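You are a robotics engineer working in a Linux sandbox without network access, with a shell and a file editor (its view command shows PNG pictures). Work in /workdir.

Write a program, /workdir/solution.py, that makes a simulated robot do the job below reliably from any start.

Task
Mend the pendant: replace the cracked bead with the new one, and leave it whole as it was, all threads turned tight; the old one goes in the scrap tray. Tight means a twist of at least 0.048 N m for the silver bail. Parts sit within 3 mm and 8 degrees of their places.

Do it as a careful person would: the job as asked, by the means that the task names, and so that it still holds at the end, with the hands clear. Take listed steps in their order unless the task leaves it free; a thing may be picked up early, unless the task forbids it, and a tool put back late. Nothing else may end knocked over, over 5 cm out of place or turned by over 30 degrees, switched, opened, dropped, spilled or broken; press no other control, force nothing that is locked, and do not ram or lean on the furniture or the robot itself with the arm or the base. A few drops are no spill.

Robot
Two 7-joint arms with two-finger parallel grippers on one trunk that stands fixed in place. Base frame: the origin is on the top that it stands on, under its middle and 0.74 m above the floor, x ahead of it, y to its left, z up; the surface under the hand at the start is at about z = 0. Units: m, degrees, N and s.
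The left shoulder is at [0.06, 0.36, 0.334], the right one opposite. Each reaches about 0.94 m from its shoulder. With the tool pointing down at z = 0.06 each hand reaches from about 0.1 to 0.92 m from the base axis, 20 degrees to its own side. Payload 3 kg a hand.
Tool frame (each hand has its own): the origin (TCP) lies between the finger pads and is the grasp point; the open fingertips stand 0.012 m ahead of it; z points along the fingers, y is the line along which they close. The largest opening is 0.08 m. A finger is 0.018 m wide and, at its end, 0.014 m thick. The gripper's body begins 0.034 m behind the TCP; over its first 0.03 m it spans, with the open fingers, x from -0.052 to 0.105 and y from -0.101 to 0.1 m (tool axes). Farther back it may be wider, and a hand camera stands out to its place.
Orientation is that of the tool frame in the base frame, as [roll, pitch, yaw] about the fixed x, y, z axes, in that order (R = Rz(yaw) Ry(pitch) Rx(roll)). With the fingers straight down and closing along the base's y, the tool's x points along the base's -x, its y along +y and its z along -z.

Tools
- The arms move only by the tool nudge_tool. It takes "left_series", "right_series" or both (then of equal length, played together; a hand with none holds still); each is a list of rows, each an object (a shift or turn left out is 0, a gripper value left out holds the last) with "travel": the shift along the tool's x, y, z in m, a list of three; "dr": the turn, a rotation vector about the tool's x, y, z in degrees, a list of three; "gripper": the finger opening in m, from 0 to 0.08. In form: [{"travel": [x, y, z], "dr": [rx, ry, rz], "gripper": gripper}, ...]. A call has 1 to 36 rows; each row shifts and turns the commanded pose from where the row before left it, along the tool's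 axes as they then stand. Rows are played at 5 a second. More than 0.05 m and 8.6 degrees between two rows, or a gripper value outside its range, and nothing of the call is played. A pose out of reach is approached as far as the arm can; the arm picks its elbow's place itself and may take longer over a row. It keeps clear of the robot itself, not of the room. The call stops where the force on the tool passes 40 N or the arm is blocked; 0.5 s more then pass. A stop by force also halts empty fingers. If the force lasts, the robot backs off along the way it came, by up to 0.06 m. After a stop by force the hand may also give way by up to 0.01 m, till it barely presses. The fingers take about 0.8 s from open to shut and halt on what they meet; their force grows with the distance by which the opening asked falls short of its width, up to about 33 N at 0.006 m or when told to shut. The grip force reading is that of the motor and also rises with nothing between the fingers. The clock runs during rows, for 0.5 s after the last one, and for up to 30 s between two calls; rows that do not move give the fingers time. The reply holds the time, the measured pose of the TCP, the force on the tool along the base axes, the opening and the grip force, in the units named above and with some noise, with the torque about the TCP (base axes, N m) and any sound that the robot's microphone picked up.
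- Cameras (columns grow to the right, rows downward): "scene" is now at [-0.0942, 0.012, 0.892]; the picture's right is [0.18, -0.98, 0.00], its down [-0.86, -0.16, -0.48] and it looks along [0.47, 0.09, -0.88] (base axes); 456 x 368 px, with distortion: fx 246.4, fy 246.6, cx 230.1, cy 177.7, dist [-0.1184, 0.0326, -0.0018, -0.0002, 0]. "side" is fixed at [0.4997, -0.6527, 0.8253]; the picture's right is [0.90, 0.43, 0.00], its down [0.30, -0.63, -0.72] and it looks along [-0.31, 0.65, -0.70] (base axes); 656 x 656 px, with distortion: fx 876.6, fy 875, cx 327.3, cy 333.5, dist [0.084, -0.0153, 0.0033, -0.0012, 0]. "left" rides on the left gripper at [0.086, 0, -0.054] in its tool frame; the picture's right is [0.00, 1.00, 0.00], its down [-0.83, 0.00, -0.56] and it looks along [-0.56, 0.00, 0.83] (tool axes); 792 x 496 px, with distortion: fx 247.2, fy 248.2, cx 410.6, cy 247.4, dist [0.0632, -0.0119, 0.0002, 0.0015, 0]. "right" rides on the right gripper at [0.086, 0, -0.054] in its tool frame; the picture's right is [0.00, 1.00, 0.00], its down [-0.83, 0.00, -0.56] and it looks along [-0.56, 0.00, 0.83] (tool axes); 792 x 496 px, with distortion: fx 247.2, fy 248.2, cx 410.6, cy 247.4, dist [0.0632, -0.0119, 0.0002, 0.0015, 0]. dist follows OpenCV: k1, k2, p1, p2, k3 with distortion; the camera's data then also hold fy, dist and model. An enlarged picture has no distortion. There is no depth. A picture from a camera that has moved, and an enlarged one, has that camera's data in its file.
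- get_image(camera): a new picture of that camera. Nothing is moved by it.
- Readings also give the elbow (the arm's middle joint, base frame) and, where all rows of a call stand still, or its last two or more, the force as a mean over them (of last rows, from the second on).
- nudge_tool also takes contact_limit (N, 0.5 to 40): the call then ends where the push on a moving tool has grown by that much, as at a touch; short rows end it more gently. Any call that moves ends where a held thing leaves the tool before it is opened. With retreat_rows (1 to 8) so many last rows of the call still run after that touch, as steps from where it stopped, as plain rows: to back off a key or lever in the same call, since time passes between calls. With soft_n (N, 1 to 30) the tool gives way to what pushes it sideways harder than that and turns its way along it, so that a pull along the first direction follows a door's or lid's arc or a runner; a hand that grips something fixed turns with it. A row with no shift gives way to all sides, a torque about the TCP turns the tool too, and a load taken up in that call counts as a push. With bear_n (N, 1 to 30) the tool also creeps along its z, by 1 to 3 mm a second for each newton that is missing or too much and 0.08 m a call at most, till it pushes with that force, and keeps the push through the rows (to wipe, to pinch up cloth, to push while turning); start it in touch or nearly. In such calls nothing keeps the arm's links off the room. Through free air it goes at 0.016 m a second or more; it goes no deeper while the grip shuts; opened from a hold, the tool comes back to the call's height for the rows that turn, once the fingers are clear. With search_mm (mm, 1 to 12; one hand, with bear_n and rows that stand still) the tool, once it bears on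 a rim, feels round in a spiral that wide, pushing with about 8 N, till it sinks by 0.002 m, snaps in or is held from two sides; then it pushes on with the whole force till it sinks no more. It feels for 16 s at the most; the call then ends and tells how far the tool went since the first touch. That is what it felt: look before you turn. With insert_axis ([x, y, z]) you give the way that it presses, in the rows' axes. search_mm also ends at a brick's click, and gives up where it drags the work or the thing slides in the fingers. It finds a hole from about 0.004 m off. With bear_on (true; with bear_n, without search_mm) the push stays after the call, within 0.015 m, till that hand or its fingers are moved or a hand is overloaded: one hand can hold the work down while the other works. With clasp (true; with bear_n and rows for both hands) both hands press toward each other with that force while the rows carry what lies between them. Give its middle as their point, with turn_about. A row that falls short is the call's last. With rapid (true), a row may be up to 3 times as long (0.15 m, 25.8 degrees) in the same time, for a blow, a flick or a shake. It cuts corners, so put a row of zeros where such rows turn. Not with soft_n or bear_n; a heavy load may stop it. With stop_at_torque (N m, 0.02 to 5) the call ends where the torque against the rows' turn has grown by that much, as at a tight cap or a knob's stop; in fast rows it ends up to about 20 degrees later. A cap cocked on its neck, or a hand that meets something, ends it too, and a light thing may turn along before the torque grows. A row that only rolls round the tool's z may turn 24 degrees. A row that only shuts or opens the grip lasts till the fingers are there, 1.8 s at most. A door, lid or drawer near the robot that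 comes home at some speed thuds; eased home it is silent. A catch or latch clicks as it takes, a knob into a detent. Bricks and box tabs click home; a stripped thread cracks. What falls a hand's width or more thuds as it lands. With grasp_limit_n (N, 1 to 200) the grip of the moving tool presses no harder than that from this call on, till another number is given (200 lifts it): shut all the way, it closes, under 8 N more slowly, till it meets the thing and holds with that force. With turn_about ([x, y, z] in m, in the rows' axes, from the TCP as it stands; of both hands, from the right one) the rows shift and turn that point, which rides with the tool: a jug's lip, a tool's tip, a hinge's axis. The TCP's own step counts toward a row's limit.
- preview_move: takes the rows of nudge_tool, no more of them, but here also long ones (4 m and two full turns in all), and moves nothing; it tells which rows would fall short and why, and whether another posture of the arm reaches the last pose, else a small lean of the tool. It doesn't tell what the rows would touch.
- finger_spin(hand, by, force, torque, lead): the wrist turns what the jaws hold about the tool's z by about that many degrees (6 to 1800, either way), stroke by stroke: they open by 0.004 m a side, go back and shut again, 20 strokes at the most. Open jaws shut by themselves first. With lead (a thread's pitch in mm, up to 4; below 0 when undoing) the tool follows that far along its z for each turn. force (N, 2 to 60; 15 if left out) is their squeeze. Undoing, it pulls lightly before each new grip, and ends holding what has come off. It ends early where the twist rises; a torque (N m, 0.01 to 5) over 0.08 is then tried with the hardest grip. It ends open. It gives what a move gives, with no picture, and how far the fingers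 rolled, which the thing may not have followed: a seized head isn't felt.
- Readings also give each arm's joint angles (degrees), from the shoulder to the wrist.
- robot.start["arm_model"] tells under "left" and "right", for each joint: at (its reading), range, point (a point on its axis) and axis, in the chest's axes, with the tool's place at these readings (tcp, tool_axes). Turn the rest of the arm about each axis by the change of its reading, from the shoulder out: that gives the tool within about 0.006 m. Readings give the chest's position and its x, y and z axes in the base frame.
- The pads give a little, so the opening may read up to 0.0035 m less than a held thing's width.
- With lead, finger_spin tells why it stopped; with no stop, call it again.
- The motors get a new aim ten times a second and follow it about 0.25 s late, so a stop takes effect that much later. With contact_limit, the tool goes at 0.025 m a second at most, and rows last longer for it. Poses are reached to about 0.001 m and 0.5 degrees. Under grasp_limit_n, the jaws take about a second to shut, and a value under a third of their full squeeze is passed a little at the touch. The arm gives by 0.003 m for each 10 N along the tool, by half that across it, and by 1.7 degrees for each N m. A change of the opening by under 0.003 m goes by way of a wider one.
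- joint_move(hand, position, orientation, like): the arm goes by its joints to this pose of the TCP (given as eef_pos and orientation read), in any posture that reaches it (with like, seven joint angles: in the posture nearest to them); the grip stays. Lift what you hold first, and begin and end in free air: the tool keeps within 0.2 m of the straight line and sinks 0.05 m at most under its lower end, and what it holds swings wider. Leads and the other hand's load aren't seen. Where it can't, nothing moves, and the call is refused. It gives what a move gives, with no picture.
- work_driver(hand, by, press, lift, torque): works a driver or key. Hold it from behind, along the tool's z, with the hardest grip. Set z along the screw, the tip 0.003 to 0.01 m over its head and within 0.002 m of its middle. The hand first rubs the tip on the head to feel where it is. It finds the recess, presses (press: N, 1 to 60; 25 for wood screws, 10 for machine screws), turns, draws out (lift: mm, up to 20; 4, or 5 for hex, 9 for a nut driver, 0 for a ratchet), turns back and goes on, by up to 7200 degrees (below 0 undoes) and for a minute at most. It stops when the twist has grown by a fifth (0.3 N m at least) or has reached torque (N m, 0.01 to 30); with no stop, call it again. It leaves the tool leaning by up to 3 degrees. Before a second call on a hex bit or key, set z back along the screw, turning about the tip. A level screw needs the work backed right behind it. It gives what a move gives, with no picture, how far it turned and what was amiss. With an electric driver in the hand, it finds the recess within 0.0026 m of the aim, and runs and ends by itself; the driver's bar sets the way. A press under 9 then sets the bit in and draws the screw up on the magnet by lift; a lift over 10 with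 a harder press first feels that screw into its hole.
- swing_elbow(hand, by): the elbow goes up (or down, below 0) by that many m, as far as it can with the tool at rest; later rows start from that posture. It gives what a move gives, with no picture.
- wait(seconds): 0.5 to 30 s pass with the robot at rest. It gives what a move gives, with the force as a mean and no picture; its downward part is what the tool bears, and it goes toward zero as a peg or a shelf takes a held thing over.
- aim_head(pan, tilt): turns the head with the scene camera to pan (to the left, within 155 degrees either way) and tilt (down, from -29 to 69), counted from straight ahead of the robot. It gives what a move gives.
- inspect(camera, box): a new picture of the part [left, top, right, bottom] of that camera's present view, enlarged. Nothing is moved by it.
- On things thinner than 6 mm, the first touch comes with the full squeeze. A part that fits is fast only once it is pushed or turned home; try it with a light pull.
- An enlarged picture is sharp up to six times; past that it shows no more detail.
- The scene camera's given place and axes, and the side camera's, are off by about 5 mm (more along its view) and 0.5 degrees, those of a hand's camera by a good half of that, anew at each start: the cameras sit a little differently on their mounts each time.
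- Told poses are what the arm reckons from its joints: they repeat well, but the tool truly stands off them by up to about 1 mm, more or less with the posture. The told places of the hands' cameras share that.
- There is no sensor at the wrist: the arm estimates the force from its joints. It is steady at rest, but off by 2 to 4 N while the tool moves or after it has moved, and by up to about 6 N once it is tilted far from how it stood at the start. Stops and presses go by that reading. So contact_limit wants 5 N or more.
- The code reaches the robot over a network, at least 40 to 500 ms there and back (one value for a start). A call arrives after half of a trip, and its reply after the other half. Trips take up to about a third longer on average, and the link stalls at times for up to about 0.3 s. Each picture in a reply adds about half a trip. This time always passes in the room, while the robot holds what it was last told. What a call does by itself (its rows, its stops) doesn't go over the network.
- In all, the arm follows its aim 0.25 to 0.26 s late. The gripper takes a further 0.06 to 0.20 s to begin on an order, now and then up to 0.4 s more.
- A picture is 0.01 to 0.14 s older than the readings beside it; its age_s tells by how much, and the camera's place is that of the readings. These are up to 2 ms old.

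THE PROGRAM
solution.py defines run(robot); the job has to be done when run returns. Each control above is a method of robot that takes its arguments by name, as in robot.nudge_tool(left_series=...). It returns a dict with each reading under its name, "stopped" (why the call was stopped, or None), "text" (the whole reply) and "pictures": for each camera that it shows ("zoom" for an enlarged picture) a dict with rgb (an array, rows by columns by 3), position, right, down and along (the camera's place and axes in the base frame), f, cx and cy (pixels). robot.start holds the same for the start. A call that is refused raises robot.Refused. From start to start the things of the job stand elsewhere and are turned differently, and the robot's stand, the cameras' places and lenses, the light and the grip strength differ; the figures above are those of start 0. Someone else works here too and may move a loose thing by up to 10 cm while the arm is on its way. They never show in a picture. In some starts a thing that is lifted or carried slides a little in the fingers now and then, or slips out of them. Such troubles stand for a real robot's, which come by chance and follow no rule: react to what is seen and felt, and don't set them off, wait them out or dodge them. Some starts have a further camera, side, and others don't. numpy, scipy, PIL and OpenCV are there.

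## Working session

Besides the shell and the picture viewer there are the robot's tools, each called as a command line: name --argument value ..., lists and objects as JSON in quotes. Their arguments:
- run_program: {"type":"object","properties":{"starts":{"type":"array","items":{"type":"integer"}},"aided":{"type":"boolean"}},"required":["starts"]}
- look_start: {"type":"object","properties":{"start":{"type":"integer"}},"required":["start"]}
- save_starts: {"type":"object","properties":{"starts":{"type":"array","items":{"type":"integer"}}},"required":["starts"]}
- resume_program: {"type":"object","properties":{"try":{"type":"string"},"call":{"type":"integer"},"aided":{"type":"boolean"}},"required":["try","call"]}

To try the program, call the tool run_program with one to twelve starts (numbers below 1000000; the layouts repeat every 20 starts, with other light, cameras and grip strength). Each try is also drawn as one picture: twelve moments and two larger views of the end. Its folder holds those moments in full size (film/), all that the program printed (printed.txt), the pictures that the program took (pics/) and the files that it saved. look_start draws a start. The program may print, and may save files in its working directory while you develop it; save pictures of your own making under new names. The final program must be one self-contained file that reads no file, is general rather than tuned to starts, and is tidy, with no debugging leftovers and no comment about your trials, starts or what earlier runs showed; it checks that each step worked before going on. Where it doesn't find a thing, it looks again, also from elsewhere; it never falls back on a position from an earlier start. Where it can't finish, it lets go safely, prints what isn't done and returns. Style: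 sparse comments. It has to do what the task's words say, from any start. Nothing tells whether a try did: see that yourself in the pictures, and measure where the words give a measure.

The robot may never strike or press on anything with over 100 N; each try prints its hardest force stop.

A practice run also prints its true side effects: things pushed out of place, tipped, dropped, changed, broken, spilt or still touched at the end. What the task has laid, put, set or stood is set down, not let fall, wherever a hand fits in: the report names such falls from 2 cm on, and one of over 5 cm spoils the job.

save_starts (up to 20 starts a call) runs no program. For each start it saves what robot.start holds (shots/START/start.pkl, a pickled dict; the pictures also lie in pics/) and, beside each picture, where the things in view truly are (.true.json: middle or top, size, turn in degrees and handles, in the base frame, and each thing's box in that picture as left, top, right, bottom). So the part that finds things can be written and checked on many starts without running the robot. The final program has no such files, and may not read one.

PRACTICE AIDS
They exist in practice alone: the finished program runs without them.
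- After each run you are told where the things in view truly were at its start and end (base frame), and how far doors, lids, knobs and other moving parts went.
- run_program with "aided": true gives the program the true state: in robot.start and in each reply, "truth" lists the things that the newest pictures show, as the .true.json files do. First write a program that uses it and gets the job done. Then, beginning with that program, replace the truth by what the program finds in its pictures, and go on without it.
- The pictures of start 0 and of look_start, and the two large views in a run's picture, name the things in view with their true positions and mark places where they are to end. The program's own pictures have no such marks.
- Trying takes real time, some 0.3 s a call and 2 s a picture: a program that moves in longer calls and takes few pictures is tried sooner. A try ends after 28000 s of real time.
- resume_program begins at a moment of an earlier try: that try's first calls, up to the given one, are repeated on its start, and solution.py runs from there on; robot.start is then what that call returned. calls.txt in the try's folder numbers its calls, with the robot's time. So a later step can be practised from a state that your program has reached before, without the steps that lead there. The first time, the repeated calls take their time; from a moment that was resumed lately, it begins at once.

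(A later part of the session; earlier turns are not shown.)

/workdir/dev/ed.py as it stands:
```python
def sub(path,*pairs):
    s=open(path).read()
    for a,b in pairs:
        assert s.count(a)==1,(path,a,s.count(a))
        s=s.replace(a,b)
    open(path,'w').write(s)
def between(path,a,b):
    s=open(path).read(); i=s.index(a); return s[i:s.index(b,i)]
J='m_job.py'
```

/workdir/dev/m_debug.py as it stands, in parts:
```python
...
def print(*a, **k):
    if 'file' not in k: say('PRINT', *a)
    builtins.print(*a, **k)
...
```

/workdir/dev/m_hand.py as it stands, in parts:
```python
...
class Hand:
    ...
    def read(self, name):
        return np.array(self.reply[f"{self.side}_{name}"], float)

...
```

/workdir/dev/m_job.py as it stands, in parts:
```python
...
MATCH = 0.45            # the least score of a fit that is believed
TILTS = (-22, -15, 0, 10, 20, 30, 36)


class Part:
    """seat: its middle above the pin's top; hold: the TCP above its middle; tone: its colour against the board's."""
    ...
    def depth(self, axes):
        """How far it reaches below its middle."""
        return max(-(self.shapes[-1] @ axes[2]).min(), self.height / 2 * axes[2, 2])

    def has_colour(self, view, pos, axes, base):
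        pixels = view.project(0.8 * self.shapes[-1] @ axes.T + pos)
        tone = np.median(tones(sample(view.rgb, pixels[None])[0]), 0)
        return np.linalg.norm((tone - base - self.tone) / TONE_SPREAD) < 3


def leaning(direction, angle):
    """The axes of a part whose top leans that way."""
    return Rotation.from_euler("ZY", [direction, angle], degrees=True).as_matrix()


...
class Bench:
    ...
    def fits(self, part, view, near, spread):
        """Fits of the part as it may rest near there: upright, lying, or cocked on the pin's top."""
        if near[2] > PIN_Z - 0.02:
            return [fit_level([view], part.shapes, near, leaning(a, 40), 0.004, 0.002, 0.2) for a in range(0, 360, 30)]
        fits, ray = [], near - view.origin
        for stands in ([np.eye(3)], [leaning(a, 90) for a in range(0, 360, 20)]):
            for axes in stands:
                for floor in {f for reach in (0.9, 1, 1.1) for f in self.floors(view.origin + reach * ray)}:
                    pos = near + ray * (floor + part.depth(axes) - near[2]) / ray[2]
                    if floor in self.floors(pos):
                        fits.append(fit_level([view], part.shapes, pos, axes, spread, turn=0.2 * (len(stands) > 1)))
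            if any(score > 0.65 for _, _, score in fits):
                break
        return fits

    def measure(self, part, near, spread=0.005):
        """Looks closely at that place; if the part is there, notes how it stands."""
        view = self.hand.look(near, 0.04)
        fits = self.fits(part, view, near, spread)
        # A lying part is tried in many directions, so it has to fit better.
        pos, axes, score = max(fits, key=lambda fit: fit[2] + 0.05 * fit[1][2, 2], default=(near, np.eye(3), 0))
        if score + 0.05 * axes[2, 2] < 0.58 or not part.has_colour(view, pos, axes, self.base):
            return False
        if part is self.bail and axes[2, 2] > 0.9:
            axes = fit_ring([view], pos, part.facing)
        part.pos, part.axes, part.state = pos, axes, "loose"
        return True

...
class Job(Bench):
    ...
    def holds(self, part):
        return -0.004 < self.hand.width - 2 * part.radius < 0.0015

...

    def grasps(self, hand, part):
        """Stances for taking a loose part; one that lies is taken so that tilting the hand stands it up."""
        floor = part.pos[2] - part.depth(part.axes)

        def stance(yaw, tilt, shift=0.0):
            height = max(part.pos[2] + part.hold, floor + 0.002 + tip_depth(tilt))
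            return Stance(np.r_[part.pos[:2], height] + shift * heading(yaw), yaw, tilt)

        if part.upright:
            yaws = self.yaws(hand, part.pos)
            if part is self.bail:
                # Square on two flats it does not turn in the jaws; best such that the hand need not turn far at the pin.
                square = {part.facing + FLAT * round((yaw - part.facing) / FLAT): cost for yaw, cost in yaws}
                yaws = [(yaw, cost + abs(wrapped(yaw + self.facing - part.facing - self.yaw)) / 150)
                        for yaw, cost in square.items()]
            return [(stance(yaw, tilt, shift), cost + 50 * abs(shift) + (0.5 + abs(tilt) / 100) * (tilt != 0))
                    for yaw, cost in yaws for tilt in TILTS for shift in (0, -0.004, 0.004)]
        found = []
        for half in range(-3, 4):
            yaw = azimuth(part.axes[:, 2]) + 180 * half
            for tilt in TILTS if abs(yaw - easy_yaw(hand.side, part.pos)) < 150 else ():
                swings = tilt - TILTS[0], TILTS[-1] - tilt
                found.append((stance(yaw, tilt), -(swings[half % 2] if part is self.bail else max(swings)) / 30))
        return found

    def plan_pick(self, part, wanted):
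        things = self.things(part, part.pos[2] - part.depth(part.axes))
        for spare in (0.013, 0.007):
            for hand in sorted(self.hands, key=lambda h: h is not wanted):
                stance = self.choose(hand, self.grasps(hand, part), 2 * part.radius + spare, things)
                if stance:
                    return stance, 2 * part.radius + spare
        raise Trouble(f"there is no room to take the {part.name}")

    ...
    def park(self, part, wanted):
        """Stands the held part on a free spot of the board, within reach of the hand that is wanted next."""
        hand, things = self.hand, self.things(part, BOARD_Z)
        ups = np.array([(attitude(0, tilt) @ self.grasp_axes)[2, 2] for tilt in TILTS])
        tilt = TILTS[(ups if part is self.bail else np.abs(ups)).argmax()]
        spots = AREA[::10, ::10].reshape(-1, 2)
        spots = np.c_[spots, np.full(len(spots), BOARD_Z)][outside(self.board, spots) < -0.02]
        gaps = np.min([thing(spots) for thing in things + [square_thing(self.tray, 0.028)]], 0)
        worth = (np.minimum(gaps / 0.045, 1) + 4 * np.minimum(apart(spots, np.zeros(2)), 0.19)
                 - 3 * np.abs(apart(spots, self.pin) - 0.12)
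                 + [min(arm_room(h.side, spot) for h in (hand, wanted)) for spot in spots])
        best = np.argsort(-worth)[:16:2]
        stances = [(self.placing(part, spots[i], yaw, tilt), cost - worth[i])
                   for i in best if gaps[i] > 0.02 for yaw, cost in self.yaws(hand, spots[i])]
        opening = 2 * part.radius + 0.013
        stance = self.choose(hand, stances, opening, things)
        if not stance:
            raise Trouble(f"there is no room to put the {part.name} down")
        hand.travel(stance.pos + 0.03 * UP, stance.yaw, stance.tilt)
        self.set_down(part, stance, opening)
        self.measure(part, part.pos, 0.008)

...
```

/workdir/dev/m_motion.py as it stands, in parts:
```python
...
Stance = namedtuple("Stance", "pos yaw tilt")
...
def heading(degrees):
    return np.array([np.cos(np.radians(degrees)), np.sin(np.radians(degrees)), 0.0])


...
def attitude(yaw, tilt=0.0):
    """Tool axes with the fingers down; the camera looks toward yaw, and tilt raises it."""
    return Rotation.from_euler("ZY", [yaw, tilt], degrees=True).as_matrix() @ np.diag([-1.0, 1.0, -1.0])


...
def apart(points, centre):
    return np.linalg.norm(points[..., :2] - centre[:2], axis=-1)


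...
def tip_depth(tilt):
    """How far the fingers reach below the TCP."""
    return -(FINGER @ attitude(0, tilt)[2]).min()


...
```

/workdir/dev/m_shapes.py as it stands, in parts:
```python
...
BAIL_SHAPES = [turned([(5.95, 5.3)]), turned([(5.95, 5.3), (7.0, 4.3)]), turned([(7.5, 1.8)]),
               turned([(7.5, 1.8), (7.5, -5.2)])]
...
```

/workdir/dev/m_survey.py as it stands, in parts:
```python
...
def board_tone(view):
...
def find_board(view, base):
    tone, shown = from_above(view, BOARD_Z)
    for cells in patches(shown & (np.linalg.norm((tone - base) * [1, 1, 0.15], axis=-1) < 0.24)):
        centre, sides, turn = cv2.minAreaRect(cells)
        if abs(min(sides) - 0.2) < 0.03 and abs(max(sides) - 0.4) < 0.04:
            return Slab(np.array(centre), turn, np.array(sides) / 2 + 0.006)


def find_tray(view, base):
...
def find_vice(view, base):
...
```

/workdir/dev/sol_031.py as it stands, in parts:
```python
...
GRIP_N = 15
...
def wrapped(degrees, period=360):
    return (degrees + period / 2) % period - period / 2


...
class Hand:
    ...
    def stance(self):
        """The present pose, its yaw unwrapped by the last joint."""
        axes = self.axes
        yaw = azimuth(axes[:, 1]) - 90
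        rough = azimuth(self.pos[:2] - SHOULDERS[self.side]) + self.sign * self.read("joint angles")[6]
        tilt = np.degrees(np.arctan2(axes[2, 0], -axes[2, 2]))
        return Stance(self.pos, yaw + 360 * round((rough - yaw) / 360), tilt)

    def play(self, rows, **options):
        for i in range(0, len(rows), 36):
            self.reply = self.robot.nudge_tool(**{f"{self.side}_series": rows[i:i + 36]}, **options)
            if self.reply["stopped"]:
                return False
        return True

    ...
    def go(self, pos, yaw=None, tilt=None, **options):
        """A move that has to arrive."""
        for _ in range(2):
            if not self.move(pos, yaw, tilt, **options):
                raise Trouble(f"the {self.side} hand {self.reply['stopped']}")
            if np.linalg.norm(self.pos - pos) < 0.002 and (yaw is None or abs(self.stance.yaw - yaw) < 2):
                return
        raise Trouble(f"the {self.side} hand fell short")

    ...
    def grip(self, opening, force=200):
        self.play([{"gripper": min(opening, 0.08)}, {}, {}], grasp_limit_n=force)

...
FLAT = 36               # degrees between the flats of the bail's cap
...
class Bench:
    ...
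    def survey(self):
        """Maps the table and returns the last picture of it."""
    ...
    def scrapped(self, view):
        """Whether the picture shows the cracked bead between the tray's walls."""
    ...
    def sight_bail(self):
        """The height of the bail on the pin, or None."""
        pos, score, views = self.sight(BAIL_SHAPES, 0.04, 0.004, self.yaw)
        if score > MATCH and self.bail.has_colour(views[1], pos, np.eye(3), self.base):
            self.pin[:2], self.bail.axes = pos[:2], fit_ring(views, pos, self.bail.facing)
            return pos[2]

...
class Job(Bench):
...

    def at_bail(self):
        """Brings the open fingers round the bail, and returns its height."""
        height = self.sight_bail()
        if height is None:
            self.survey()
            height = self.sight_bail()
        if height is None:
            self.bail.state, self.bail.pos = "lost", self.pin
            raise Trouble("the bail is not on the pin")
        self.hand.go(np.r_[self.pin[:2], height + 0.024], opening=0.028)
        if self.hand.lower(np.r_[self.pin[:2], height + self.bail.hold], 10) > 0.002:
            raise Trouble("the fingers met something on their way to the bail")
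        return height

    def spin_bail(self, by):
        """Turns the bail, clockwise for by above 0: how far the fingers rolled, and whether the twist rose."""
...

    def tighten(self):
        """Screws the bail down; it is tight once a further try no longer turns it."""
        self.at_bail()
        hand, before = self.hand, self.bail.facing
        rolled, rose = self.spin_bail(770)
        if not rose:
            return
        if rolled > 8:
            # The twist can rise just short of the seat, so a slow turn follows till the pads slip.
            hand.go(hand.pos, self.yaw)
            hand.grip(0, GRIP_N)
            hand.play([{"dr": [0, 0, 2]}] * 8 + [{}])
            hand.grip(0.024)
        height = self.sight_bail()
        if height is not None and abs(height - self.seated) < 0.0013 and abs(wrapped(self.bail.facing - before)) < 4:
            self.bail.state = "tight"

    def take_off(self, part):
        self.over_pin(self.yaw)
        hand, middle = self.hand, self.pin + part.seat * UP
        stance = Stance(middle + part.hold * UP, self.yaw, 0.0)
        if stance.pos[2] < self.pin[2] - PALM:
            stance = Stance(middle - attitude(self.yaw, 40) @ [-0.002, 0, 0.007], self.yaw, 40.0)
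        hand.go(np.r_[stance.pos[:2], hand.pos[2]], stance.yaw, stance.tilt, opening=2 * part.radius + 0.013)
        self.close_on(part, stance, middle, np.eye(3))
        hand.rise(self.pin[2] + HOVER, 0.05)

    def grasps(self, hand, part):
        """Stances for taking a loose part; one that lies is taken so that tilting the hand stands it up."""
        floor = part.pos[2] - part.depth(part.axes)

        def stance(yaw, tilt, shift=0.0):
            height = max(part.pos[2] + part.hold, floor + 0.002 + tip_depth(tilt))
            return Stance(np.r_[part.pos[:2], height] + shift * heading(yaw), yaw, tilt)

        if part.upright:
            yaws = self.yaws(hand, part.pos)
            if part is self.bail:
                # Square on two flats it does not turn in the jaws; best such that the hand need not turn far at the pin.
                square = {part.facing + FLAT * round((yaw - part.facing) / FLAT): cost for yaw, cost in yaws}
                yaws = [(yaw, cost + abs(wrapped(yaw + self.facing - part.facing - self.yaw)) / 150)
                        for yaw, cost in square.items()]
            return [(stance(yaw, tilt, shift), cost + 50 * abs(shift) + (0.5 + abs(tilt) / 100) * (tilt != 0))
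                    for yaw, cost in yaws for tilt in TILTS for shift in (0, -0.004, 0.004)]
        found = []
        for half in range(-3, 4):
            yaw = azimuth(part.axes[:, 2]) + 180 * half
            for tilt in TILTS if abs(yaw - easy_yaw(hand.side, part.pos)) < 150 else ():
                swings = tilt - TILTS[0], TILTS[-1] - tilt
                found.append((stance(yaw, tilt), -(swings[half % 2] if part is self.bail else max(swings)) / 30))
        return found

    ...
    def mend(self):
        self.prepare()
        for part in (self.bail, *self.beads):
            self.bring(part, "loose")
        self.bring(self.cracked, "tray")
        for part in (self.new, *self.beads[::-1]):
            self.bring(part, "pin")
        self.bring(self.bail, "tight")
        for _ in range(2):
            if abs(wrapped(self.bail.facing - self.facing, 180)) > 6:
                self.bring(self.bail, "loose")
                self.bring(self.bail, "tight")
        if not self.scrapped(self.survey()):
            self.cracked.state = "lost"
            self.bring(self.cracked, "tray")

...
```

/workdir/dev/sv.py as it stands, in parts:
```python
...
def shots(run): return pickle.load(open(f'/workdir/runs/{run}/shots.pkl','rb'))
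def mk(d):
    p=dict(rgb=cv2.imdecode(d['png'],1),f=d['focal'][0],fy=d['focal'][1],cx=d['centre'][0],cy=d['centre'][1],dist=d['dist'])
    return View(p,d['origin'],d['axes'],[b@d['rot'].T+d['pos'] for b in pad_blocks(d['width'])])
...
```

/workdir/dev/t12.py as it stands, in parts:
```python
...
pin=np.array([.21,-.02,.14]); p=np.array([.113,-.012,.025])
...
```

```bash
cd /workdir/dev; python - <<'E'
from ed import *
sub(J,(between(J,"    def tighten(self):","    def take_off("),
'''    def tighten(self):
        """Screws the bail down till the twist rises, then turns on; it is tight if it no longer follows the fingers."""
        self.at_bail()
        hand, before, square = self.hand, self.bail.facing, self.hand.stance.yaw
        rolled, rose = self.spin_bail(770)
        if not rose:
            return
        hand.go(hand.pos, square)
        hand.grip(0, GRIP_N)
        hand.play([{"dr": [0, 0, 2]}] * 7 + [{}])
        hand.grip(0.024)
        height = self.sight_bail()
        stuck = rolled < 10 or abs(wrapped(self.bail.facing - before)) < 7
        if stuck and height is not None and abs(height - self.seated) < 0.0013:
            self.bail.state = "tight"

'''),
("        self.hand.go(np.r_[self.pin[:2], height + 0.024], opening=0.028)\n","        self.hand.go(np.r_[self.pin[:2], height + 0.024], self.square(self.yaw), opening=0.028)\n"),
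("    def at_bail(self):\n","    def square(self, yaw):\n        \"\"\"The nearest yaw at which the fingers lie on two flats of the bail, and so do not turn it as they shut.\"\"\"\n        return yaw + wrapped(self.bail.facing - yaw, FLAT)\n\n    def at_bail(self):\n"),
(between(J,"                # Square on two flats","            return [(stance(yaw, tilt, shift)"),
'''                # Best such that the hand need not turn far to give the ring its old direction.
                yaws = [(yaw, cost + abs(wrapped(yaw + self.facing - part.facing - self.yaw)) / 150)
                        for yaw, cost in {round(self.square(yaw), 1): cost for yaw, cost in yaws}.items()]
'''),
(between(J,"        for _ in range(2):\n            if abs(wrapped(self.bail.facing","        if not self.scrapped(self.survey())"),""))
E
for s in 51 40 45; do echo == $s; grep -E "DROP|PRINT|measure.*True|choose" ../runs/030_start$s/log.txt | cut -c1-220 | tail -12; done
```

```text
== 51
 437.6   choose right None
 437.6   choose left None
 437.6   choose right None
 437.6   choose left None
 437.6 PRINT black bead: there is no room to take the black bead
 450.6   measure black bead True fit [0.1782 0.0249 0.0135] score 0.62 moved [-1.7, 5.2, -0.0] n=19 up [-0.0, -0.0, 1.0] [[0.15, -0.25, -0.4], 0.3] true [0.179, 0.023, 0.015] tilt 30 yaw -178.0 ring 0.0
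 450.6   choose right None
 450.6   choose left None
 450.6   choose right None
 450.6   choose left None
 450.6 PRINT black bead: there is no room to take the black bead
 450.6 PRINT Not done: the black bead could not be brought to its place. The bail is loose. The pink bead is loose. The black bead is loose. The amber bead is pin. The cracked bead is tray. The new bead is pin.
== 40
 533.1   choose left None
 533.1   choose right None
 533.1   choose left None
 533.1   choose right None
 533.1 PRINT pink bead: there is no room to take the pink bead
 540.9   measure pink bead True fit [0.1046 0.0605 0.0150] score 0.77 moved [1.6, 0.5, -0.0] n=19 up [0.45, -0.89, 0.0] [[0.48, -0.2, 0.66], 0.7] true [0.104, 0.06, 0.015] tilt 90 yaw -154.0 ring -56.7
 540.9   choose left None
 540.9   choose right None
 540.9   choose left None
 540.9   choose right None
 540.9 PRINT pink bead: there is no room to take the pink bead
 540.9 PRINT Not done: the pink bead could not be brought to its place. The bail is loose. The pink bead is loose. The black bead is pin. The amber bead is pin. The cracked bead is tray. The new bead is pin.
== 45
 864.0   measure pink bead True fit [ 0.1410 -0.0733  0.0150] score 0.62 moved [0.5, 0.2, 0.0] n=19 up [-0.16, -0.99, -0.0] [[0.52, -0.2, 0.42], 0.3] true [0.141, -0.075, 0.014] tilt 134 yaw 169.0 ring 80.5
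 864.0   choose left (array([ 0.1410, -0.0733,  0.0240]), -99, 20, 'room', 0.51)
 879.7   measure pink bead True fit [ 0.1412 -0.0729  0.0150] score 0.65 moved [0.7, 0.6, 0.0] n=19 up [-0.14, -0.99, -0.0] [[0.52, -0.2, 0.53], 0.4] true [0.141, -0.075, 0.014] tilt 134 yaw 169.0 ring 80.3
 879.7   choose left (array([ 0.1412, -0.0729,  0.0240]), -98, 20, 'room', 0.54)
 895.5   measure pink bead True fit [ 0.1413 -0.0734  0.0150] score 0.63 moved [0.8, 0.1, 0.0] n=19 up [-0.16, -0.99, -0.0] [[0.52, -0.2, 0.44], 0.3] true [0.141, -0.075, 0.014] tilt 134 yaw 169.0 ring 80.6
 895.5   choose left (array([ 0.1413, -0.0734,  0.0240]), -99, 20, 'room', 0.52)
 911.2   measure pink bead True fit [ 0.1412 -0.0730  0.0150] score 0.64 moved [0.7, 0.5, 0.0] n=19 up [-0.16, -0.99, -0.0] [[0.52, -0.2, 0.52], 0.4] true [0.141, -0.075, 0.014] tilt 134 yaw 169.0 ring 80.3
 911.2   choose left (array([ 0.1412, -0.0730,  0.0240]), -99, 20, 'room', 0.51)
 926.9   measure pink bead True fit [ 0.1410 -0.0730  0.0150] score 0.64 moved [0.5, 0.5, 0.0] n=19 up [-0.17, -0.99, -0.0] [[0.52, -0.2, 0.48], 0.3] true [0.141, -0.075, 0.014] tilt 134 yaw 169.0 ring 80.0
 926.9   choose left (array([ 0.1410, -0.0730,  0.0240]), -100, 20, 'room', 0.5)
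 942.7   measure pink bead True fit [ 0.1413 -0.0733  0.0150] score 0.66 moved [0.8, 0.2, 0.0] n=19 up [-0.16, -0.99, -0.0] [[0.52, -0.2, 0.57], 0.5] true [0.141, -0.075, 0.014] tilt 134 yaw 169.0 ring 79.9
 942.7 PRINT Not done: the pink bead could not be brought to its place. The bail is loose. The pink bead is loose. The black bead is pin. The amber bead is pin. The cracked bead is tray. The new bead is pin.
```

```bash
cd /workdir/dev; python - <<'E'
from ed import *
sub(J,(between(J,"    def grasps(self","    def plan_pick("),
'''    def grasps(self, hand, part):
        """Stances for taking a loose part; a toppled one is best taken so that tilting the hand stands it up."""
        floor, yaws = part.pos[2] - part.depth(part.axes), self.yaws(hand, part.pos)
        if part is self.bail and part.upright:
            # Best such that the hand need not turn far to give the ring its old direction.
            yaws = [(yaw, cost + abs(wrapped(yaw + self.facing - part.facing - self.yaw)) / 150)
                    for yaw, cost in {round(self.square(yaw), 1): cost for yaw, cost in yaws}.items()]
        found = []
        for tilt in TILTS:
            pos = np.r_[part.pos[:2], max(part.pos[2] + part.hold, floor + 0.002 + tip_depth(tilt))]
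            for yaw, cost in yaws:
                if not part.upright:
                    cost += part.righting(attitude(yaw, tilt).T @ part.axes)[0] / 20
                elif tilt:
                    cost += 0.5 + abs(tilt) / 100
                found += [(Stance(pos + shift * heading(yaw), yaw, tilt), cost + (shift / 0.008) ** 2)
                          for shift in (0, -0.004, 0.004, -0.007, 0.007)]
        return found

'''),
('''        ups = np.array([(attitude(0, tilt) @ self.grasp_axes)[2, 2] for tilt in TILTS])
        tilt = TILTS[(ups if part is self.bail else np.abs(ups)).argmax()]
''',"        _, tilt = part.righting(self.grasp_axes)\n"),
('''    def has_colour(self''','''    def righting(self, grasp_axes):
        """The least lean that it has when held so, and the hand's tilt for that; a bead may stand on either end."""
        ups = np.array([np.sin(np.radians(TILTS)), np.zeros(len(TILTS)), -np.cos(np.radians(TILTS))]).T @ grasp_axes[:, 2]
        ups = ups if self.shapes is BAIL_SHAPES else np.abs(ups)
        return np.degrees(np.arccos(min(ups.max(), 1))), TILTS[ups.argmax()]

    def has_colour(self'''),
("        return -0.004 < self.hand.width - 2 * part.radius < 0.0015","        return part.height - 0.003 < self.hand.width < 2 * part.radius + 0.002"),
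("upright, lying, or cocked on the pin's top.","upright, toppled, or cocked on the pin's top."),
("        for stands in ([np.eye(3)], [leaning(a, 90) for a in range(0, 360, 20)]):\n","        for stands in ([np.eye(3)], [leaning(a, angle) for angle in (45, 90) for a in range(0, 360, 20)]):\n"),
("# A lying part is tried","# A toppled part is tried"))
s=open(J).read()
s=s.replace("        ups = np.array([np.sin(np.radians(TILTS)), np.zeros(len(TILTS)), -np.cos(np.radians(TILTS))]).T @ grasp_axes[:, 2]\n","        ups = TILTED_UP @ grasp_axes[:, 2]\n")
s=s.replace("TILTS = (-22, -15, 0, 10, 20, 30, 36)\n","TILTS = (-22, -15, 0, 10, 20, 30, 36)\nTILTED_UP = np.array([attitude(0, tilt)[2] for tilt in TILTS])\n")
open(J,'w').write(s)
E
cat > t22.py <<'E'
from sv import *
import glob,re
from multiprocessing import Pool
# all zoom looks at loose parts with fresh truth: compare the measured lean with the true one
class B(Bench):
    def __init__(s): pass
def work(run):
    out=[]; S=shots(run); b=B()
    class H: pass
    b.bail=Part("bail", 0.0075, 0.012, 0.0, 0.008, (0.17, -0.34, 0.5), BAIL_SHAPES)
    parts={'pink bead':Part("pink bead", 0.007, 0.01, -0.012, 0.009, (0.5, -0.26, 0.45)),'black bead':Part("black bead", 0.0078, 0.011, -0.0225, 0.0085, (0.2, -0.3, -0.4)),'amber bead':Part("amber bead", 0.009, 0.013, -0.0345, 0.0075, (0.68, -1.0, 0.0)),'new bead':Part("new bead", 0.011, 0.016, -0.049, 0.009, (-0.75, -0.3, 0.1)),'bail':b.bail}
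    v=mk([d for d in S if d['point'] is None][0]); b.base=board_tone(v); b.board=find_board(v,b.base); b.tray=find_tray(v,b.base); b.pin=np.r_[find_vice(v,b.base)[:2],.14]
    seen={}
    for d in S:
        n=d['tag'].split('|')[0]
        if d['point'] is None or n not in parts or d['point'][2]>.05: continue
        t=d['truth'].get('silver bail' if n=='bail' else n)
        if not t: continue
        c=np.array(t['centre']); near=apart(c,np.array(d['point']))<.012
        key=(n,near,t['tilt'],tuple(np.round(c,2)),round(d['pos'][2],1))
        seen[key]=seen.get(key,0)+1
        if seen[key]>(1 if near else 3): continue
        if near and min(t['tilt'],180-t['tilt'])<5 and d['t']%1>.3: continue
        v=mk(d); p=parts[n]; t0=time.time()
        F=b.fits(p,v,np.array(d['point']),.007)
        if not F: continue
        pos,axes,sc=max(F,key=lambda f:f[2]+.05*f[1][2,2]); ok=sc+.05*axes[2,2]>=.58 and p.has_colour(v,pos,axes,b.base)
        lean=np.degrees(np.arccos(abs(axes[2,2]))); tl=min(t['tilt'],180-t['tilt'])
        bad=(near and (not ok or abs(lean-tl)>15)) or (not near and ok)
        if bad or (near and tl>5): out.append(f"{run} {d['t']} {n} near={near} z={d['pos'][2]:.2f} ok={ok} sc={sc:.2f} lean {lean:.0f} true {tl} err {np.round((pos-c)*1000).tolist()} {time.time()-t0:.1f}s {'BAD' if bad else ''}")
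    return out+[f'{run} n={len(seen)}']
if __name__=='__main__':
    for o in Pool(8).map(work,[f'030_start{s}' for s in (40,42,43,44,45,47,51,53)]): print('\n'.join(o))
E
nproc; time timeout 560 python t22.py
```

```text
2
030_start40 502.3 pink bead near=True z=0.32 ok=True sc=0.78 lean 90 true 90 err [1.0, 1.0, -0.0] 6.6s 
030_start40 n=8
030_start42 232.8 black bead near=True z=0.32 ok=False sc=0.34 lean 45 true 38 err [-1.0, 7.0, -106.0] 2.6s BAD
030_start42 n=4
030_start43 n=3
030_start44 571.4 bail near=True z=0.32 ok=False sc=0.50 lean 45 true 66 err [-8.0, 2.0, 3.0] 5.9s BAD
030_start44 n=14
030_start45 512.2 pink bead near=True z=0.32 ok=True sc=0.79 lean 45 true 46 err [-0.0, 2.0, 1.0] 6.3s 
030_start45 520.7 pink bead near=True z=0.05 ok=True sc=0.72 lean 45 true 46 err [1.0, 1.0, 1.0] 4.0s 
030_start45 n=9
030_start47 481.8 bail near=True z=0.32 ok=False sc=0.47 lean 45 true 90 err [-3.0, 3.0, 2.0] 4.8s BAD
030_start47 n=12
030_start51 384.9 black bead near=True z=0.32 ok=True sc=0.64 lean 0 true 30 err [-1.0, 2.0, -2.0] 5.2s BAD
030_start51 n=6
030_start53 525.4 bail near=True z=0.32 ok=False sc=0.48 lean 45 true 68 err [-1.0, 7.0, 3.0] 6.1s BAD
030_start53 n=13
real	0m20.623s
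user	0m30.979s
sys	0m3.824s
```

```bash
cd /workdir/dev; ls; wc -l m_*.py; cat build.py
```

```text
a.png
b.png
bail.py
build.py
dm.py
e1.py
e2.py
ed.py
lib.py
load.py
m_debug.py
m_fit.py
m_hand.py
m_job.py
m_motion.py
m_shapes.py
m_survey.py
mont.py
odd.py
old_job_020.py
old_motion.py
ov.py
quick.py
scenes.png
sides.png
sol_020.py
sol_021.py
sol_031.py
sv.py
t1.py
t10.py
t11.py
t12.py
t13.py
t14.py
t15.py
t16.py
t17.py
t18.py
t19.py
t2.py
t20.py
t21.py
t22.py
t3.py
t4.py
t5.py
t6.py
t7.py
t8.py
t9.py
vt.py
wide.pkl
x_drop.py
x_elbow.py
x_lift.py
x_twist.py
   97 m_debug.py
  138 m_fit.py
  153 m_hand.py
  650 m_job.py
  141 m_motion.py
   28 m_shapes.py
   96 m_survey.py
 1303 total
import sys
mods=['m_motion','m_fit','m_shapes','m_survey','m_hand','m_job']
extra=sys.argv[1:]
if extra!=['final']: mods+=['m_debug']+extra
open('/workdir/solution.py','w').write(''.join(open(f'/workdir/dev/{m}.py').read() for m in mods))
```

```bash
cd /workdir/dev; cat m_motion.py m_hand.py
```

```text
from collections import namedtuple

import cv2
import numpy as np
from scipy import ndimage
from scipy.spatial.transform import Rotation

UP = np.array([0.0, 0.0, 1.0])
TIP = 0.012            # fingertips ahead of the TCP
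HOME = np.array([0.45, 0.34, 0.41])     # where the idle hand waits
HUB = np.array([0.38, 0.05, 0.36])      # free air over the board
SAFE_Z = 0.19
BOARD_Z = 0.008
VICE_Z = 0.026
VICE_RADIUS = 0.046
TRAY_FLOOR = 0.004
PIN_Z = 0.14
GRIP_N = 15
SHOULDERS = {"left": np.array([0.06, 0.36]), "right": np.array([0.06, -0.36])}

Slab = namedtuple("Slab", "centre turn half")
Stance = namedtuple("Stance", "pos yaw tilt")


class Trouble(Exception):
    """A step did not work; it may be tried again."""


def unit(v):
    return v / np.linalg.norm(v, axis=-1, keepdims=True)


def heading(degrees):
    return np.array([np.cos(np.radians(degrees)), np.sin(np.radians(degrees)), 0.0])


def azimuth(v):
    return np.degrees(np.arctan2(v[1], v[0]))


def wrapped(degrees, period=360):
    return (degrees + period / 2) % period - period / 2


def rotation_vector(matrix):
    return Rotation.from_matrix(matrix).as_rotvec(degrees=True)


def attitude(yaw, tilt=0.0):
    """Tool axes with the fingers down; the camera looks toward yaw, and tilt raises it."""
    return Rotation.from_euler("ZY", [yaw, tilt], degrees=True).as_matrix() @ np.diag([-1.0, 1.0, -1.0])


# ---------------------------------------------------------------- clearance

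def box_points(low, high, step=0.012):
    axes = [np.linspace(a, b, int(np.ceil((b - a) / step)) + 1) for a, b in zip(low, high)]
    points = np.stack(np.meshgrid(*axes), -1).reshape(-1, 3)
    return points[((points == low) | (points == high)).any(1)]


BODY = np.vstack([box_points((-0.022, -0.101, -0.08), (0.022, 0.101, -0.034)),
                  box_points((-0.032, -0.101, -0.14), (0.032, 0.101, -0.085)),
                  box_points((-0.045, -0.045, -0.26), (0.045, 0.045, -0.1)),
                  box_points((-0.052, -0.024, -0.085), (-0.028, 0.024, -0.034)),
                  box_points((0.03, -0.008, -0.1), (0.075, 0.008, -0.05)),
                  box_points((0.07, -0.016, -0.085), (0.106, 0.016, -0.04))])
FINGER = np.vstack([box_points((-0.009, 0.0, -0.006), (0.009, 0.0145, 0.009), 0.005),
                    box_points((-0.006, 0.0, 0.009), (0.006, 0.0145, TIP), 0.005),
                    box_points((-0.0105, 0.011, -0.034), (0.0105, 0.027, -0.014), 0.008)])


def column(flat, height):
    """Distance to a thing that stands on the table, from the distances to its outline and its top."""
    return np.hypot(np.maximum(flat, 0), np.maximum(height, 0)) + np.minimum(np.maximum(flat, height), 0)


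def outside(slab, points):
    d = np.abs((points[..., :2] - slab.centre) @ np.c_[heading(slab.turn), heading(slab.turn + 90)][:2]) - slab.half
    return column(d[..., 0], d[..., 1])


def apart(points, centre):
    return np.linalg.norm(points[..., :2] - centre[:2], axis=-1)


def round_thing(centre, radius, top):
    return lambda p: column(apart(p, centre) - radius, p[:, 2] - top)


def square_thing(slab, top):
    return lambda p: column(outside(slab, p), p[:, 2] - top)


def tray_thing(slab):
    return lambda p: column(np.abs(outside(slab, p) + 0.002) - 0.002, p[:, 2] - 0.028)


def leaflet_thing(foot):
    def distance(p):
        d = p - np.r_[foot.centre, 0.0]
        back, side = d @ heading(foot.turn), np.abs(d @ heading(foot.turn + 90)) - foot.half[1]
        return column(side, np.maximum(0.504 * p[:, 2] - 0.864 * back, p[:, 2] - 0.265))
    return distance


ROBOT_THINGS = [square_thing(Slab(np.zeros(2), 0, (0.068, 0.025)), 0.11), round_thing(np.zeros(2), 0.05, 0.08),
                round_thing(np.array([-0.02, 0]), 0.02, 0.3),
                *[round_thing(s, 0.085, 0.3) for s in SHOULDERS.values()]]


def arm_room(side, flange):
    """1 where the arm is at ease, 0 or less too near a shoulder or too far out."""
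    own = apart(flange, SHOULDERS[side])
    return min((own - 0.295) / 0.04, (0.78 - own) / 0.04, (apart(flange, SHOULDERS[side] * [1, -1]) - 0.19) / 0.08, 1.0)


def room_for(side, stance, opening, things):
    """1 where the hand has room to spare, 0 where it touches or cannot reach."""
    axes = attitude(stance.yaw, stance.tilt)
    flange = stance.pos - 0.207 * axes[:, 2]
    room = arm_room(side, flange)
    if room <= 0:
        return 0.0
    body = BODY @ axes.T + stance.pos
    finger = FINGER + [0, opening / 2, 0]
    fingers = np.vstack([finger, finger * [1, -1, 1]]) @ axes.T + stance.pos
    wrist = (flange + 0.088 * np.r_[unit(SHOULDERS[side] - flange[:2]), 0.0])[None]
    body_gap = min([body[:, 2].min() - BOARD_Z] + [min(t(body).min(), t(wrist)[0] - 0.06) for t in things])
    finger_gap = min(t(fingers).min() for t in things)
    return np.clip([(body_gap - 0.002) / 0.018, (finger_gap - 0.0005) / 0.006, room], 0, 1).prod() ** 0.6


def tip_depth(tilt):
    """How far the fingers reach below the TCP."""
    return -(FINGER @ attitude(0, tilt)[2]).min()


def easy_yaw(side, pos):
    """The yaw at which the last joint is in the middle of its range."""
    return azimuth(pos[:2] - SHOULDERS[side]) + (-45 if side == "left" else 45)


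# ---------------------------------------------------------------- hands

def rows_between(start, end, steps, lean=np.zeros(3)):
    """Rows for a straight move from one stance to another, in these shares; a lean to the side is taken out."""
    def axes_at(done):
        angles = np.multiply(start[1:], 1 - done) + np.multiply(end[1:], done)
        return attitude(*angles) @ Rotation.from_rotvec(lean * (1 - done), degrees=True).as_matrix()

    return [{"travel": (axes_at(done - step).T @ (end.pos - start.pos) * step).tolist(),
             "dr": rotation_vector(axes_at(done - step).T @ axes_at(done)).tolist()}
            for step, done in zip(steps, np.cumsum(steps))]


class Hand:
    def __init__(self, robot, side):
        self.robot, self.side, self.reply = robot, side, robot.start
        self.sign = 1 if side == "left" else -1
        self.home, self.hub = HOME * [1, self.sign, 1], HUB * [1, self.sign, 1]
        self.wide = robot.start["pictures"][side]
        self.lens = np.array([0.086, 0, -0.054])
        self.lens_axes = np.array([self.wide[k] for k in ("right", "down", "along")]) @ self.axes

    def read(self, name):
        return np.array(self.reply[f"{self.side}_{name}"], float)

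    @property
    def pos(self):
        return self.read("eef_pos")

    @property
    def axes(self):
        return Rotation.from_euler("xyz", self.read("orientation"), degrees=True).as_matrix()

    @property
    def width(self):
        return float(self.read("width"))

    @property
    def stance(self):
        """The present pose, its yaw unwrapped by the last joint."""
        axes = self.axes
        yaw = azimuth(axes[:, 1]) - 90
        rough = azimuth(self.pos[:2] - SHOULDERS[self.side]) + self.sign * self.read("joint angles")[6]
        tilt = np.degrees(np.arctan2(axes[2, 0], -axes[2, 2]))
        return Stance(self.pos, yaw + 360 * round((rough - yaw) / 360), tilt)

    def play(self, rows, **options):
        for i in range(0, len(rows), 36):
            self.reply = self.robot.nudge_tool(**{f"{self.side}_series": rows[i:i + 36]}, **options)
            if self.reply["stopped"]:
                return False
        return True

    def move(self, pos, yaw=None, tilt=None, opening=None, speed=0.15, **options):
        """A straight move, eased at both ends; False if it was stopped."""
        start = self.stance
        end = Stance(np.asarray(pos, float), start.yaw if yaw is None else yaw, start.tilt if tilt is None else tilt)
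        lean = rotation_vector(attitude(start.yaw, start.tilt).T @ self.axes)
        turn = np.hypot(end.yaw - start.yaw, end.tilt - start.tilt) + np.linalg.norm(lean)
        count = int(np.ceil(max(np.linalg.norm(end.pos - start.pos) / (0.2 * speed), turn / 7.5, 1)))
        steps = np.ones(count) if count < 3 else np.r_[0.5, np.ones(count - 1), 0.5]
        rows = rows_between(start, end, steps / steps.sum(), lean)
        if opening is not None:
            rows[0]["gripper"] = opening
        return self.play(rows + [{}], **options)

    def go(self, pos, yaw=None, tilt=None, **options):
        """A move that has to arrive."""
        for _ in range(2):
            if not self.move(pos, yaw, tilt, **options):
                raise Trouble(f"the {self.side} hand {self.reply['stopped']}")
            if np.linalg.norm(self.pos - pos) < 0.002 and (yaw is None or abs(self.stance.yaw - yaw) < 2):
                return
        raise Trouble(f"the {self.side} hand fell short")

    def lower(self, pos, limit):
        """Down to pos or to a touch; how far above it the hand has stopped."""
        self.move(pos, speed=0.02, contact_limit=limit)
        return self.pos[2] - pos[2]

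    def rise(self, height=SAFE_Z, speed=0.15):
        if self.pos[2] < height - 0.003:
            self.go(np.r_[self.pos[:2], height], speed=speed)

    def lift_elbow(self):
        if self.read("elbow")[2] < 0.56:
            self.reply = self.robot.swing_elbow(hand=self.side, by=0.3)

    def swing(self, pos, yaw=0.0, tilt=0.0):
        """A move through free air by the joints, which brings the elbow on top rather than out to the side."""
        bearing, joints = azimuth(pos[:2] - SHOULDERS[self.side]), self.read("joint angles")
        like = np.array([-self.sign * bearing, 0, 0, joints[3], 0, joints[5], self.sign * (yaw - bearing)])
        orientation = Rotation.from_matrix(attitude(yaw, tilt)).as_euler("xyz", degrees=True)
        for _ in range(4):
            try:
                self.reply = self.robot.joint_move(hand=self.side, position=pos.tolist(),
                                                   orientation=orientation.tolist(), like=like.tolist())
                break
            except self.robot.Refused:
                self.reply = self.robot.swing_elbow(hand=self.side, by=-0.008)
        else:
            self.reply = self.robot.swing_elbow(hand=self.side, by=0.3)
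        if np.linalg.norm(self.pos - pos) > 0.01:
            self.go(pos, yaw, tilt)

    def travel(self, pos, yaw, tilt=0.0, opening=None):
        """Up, across above everything on the board, and down."""
        self.rise()
        self.lift_elbow()
        if abs(self.read("joint angles")[2]) > 55:
            self.rise(SAFE_Z + 0.04)
            self.swing(*self.stance)
        self.go(np.r_[pos[:2], max(pos[2], SAFE_Z)], yaw, tilt, opening=opening)
        self.lift_elbow()
        if pos[2] < SAFE_Z:
            self.go(pos, yaw, tilt)

    def can_reach(self, stance):
        """Whether travel would get there."""
        now = self.stance
        way = [now, *(s._replace(pos=np.r_[s.pos[:2], max(s.pos[2], SAFE_Z)]) for s in (now, stance)), stance]
        rows = [row for a, b, n in zip(way, way[1:], (1, 6, 2)) for row in rows_between(a, b, np.ones(n) / n)]
        return "every row is in reach" in self.robot.preview_move(**{f"{self.side}_series": rows})["text"]

    def grip(self, opening, force=200):
        self.play([{"gripper": min(opening, 0.08)}, {}, {}], grasp_limit_n=force)

    def view(self, picture, blind=True):
        pos, axes = self.pos, self.axes
        pads = [block @ axes.T + pos for block in pad_blocks(self.width)]
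        return View(picture, pos + axes @ self.lens, self.lens_axes @ axes.T, pads if blind else ())

    def look(self, point=None, span=0.0, blind=True):
        """The camera's whole picture, or an enlarged one that spans at least so much round point."""
        if point is None:
            return self.view(self.robot.get_image(camera=self.side)["pictures"][self.side])
        wide = self.view(self.wide)
        half = np.array([1.59, 1]) * np.clip(span * wide.scale(point) / 2, 41, 200)
        centre = np.clip(wide.project(point), half, wide.rgb.shape[1::-1] - half)
        box = [int(v) for v in (*(centre - half), *(centre + half))]
        return self.view(self.robot.inspect(camera=self.side, box=box)["pictures"]["zoom"], blind)

    def calibrate(self):
        """Finds where the camera sits from how it sees the open fingers."""
        view = self.look(self.pos + 0.003 * self.axes[:, 2], 0.08, blind=False)
        pads = pad_edges(self.width)
        pos, _ = search([view], pads, self.pos, self.axes, grid((0.007, 0.007, 0.012), 0.0008, view.axes.T), 0.0008)
        pos, _, score = refine([view], pads, pos, self.axes, [0.01] * 3 + [0] * 3)
        if score > 0.6:
            self.lens = self.lens + self.axes.T @ (self.pos - pos)
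        return score > 0.6
```

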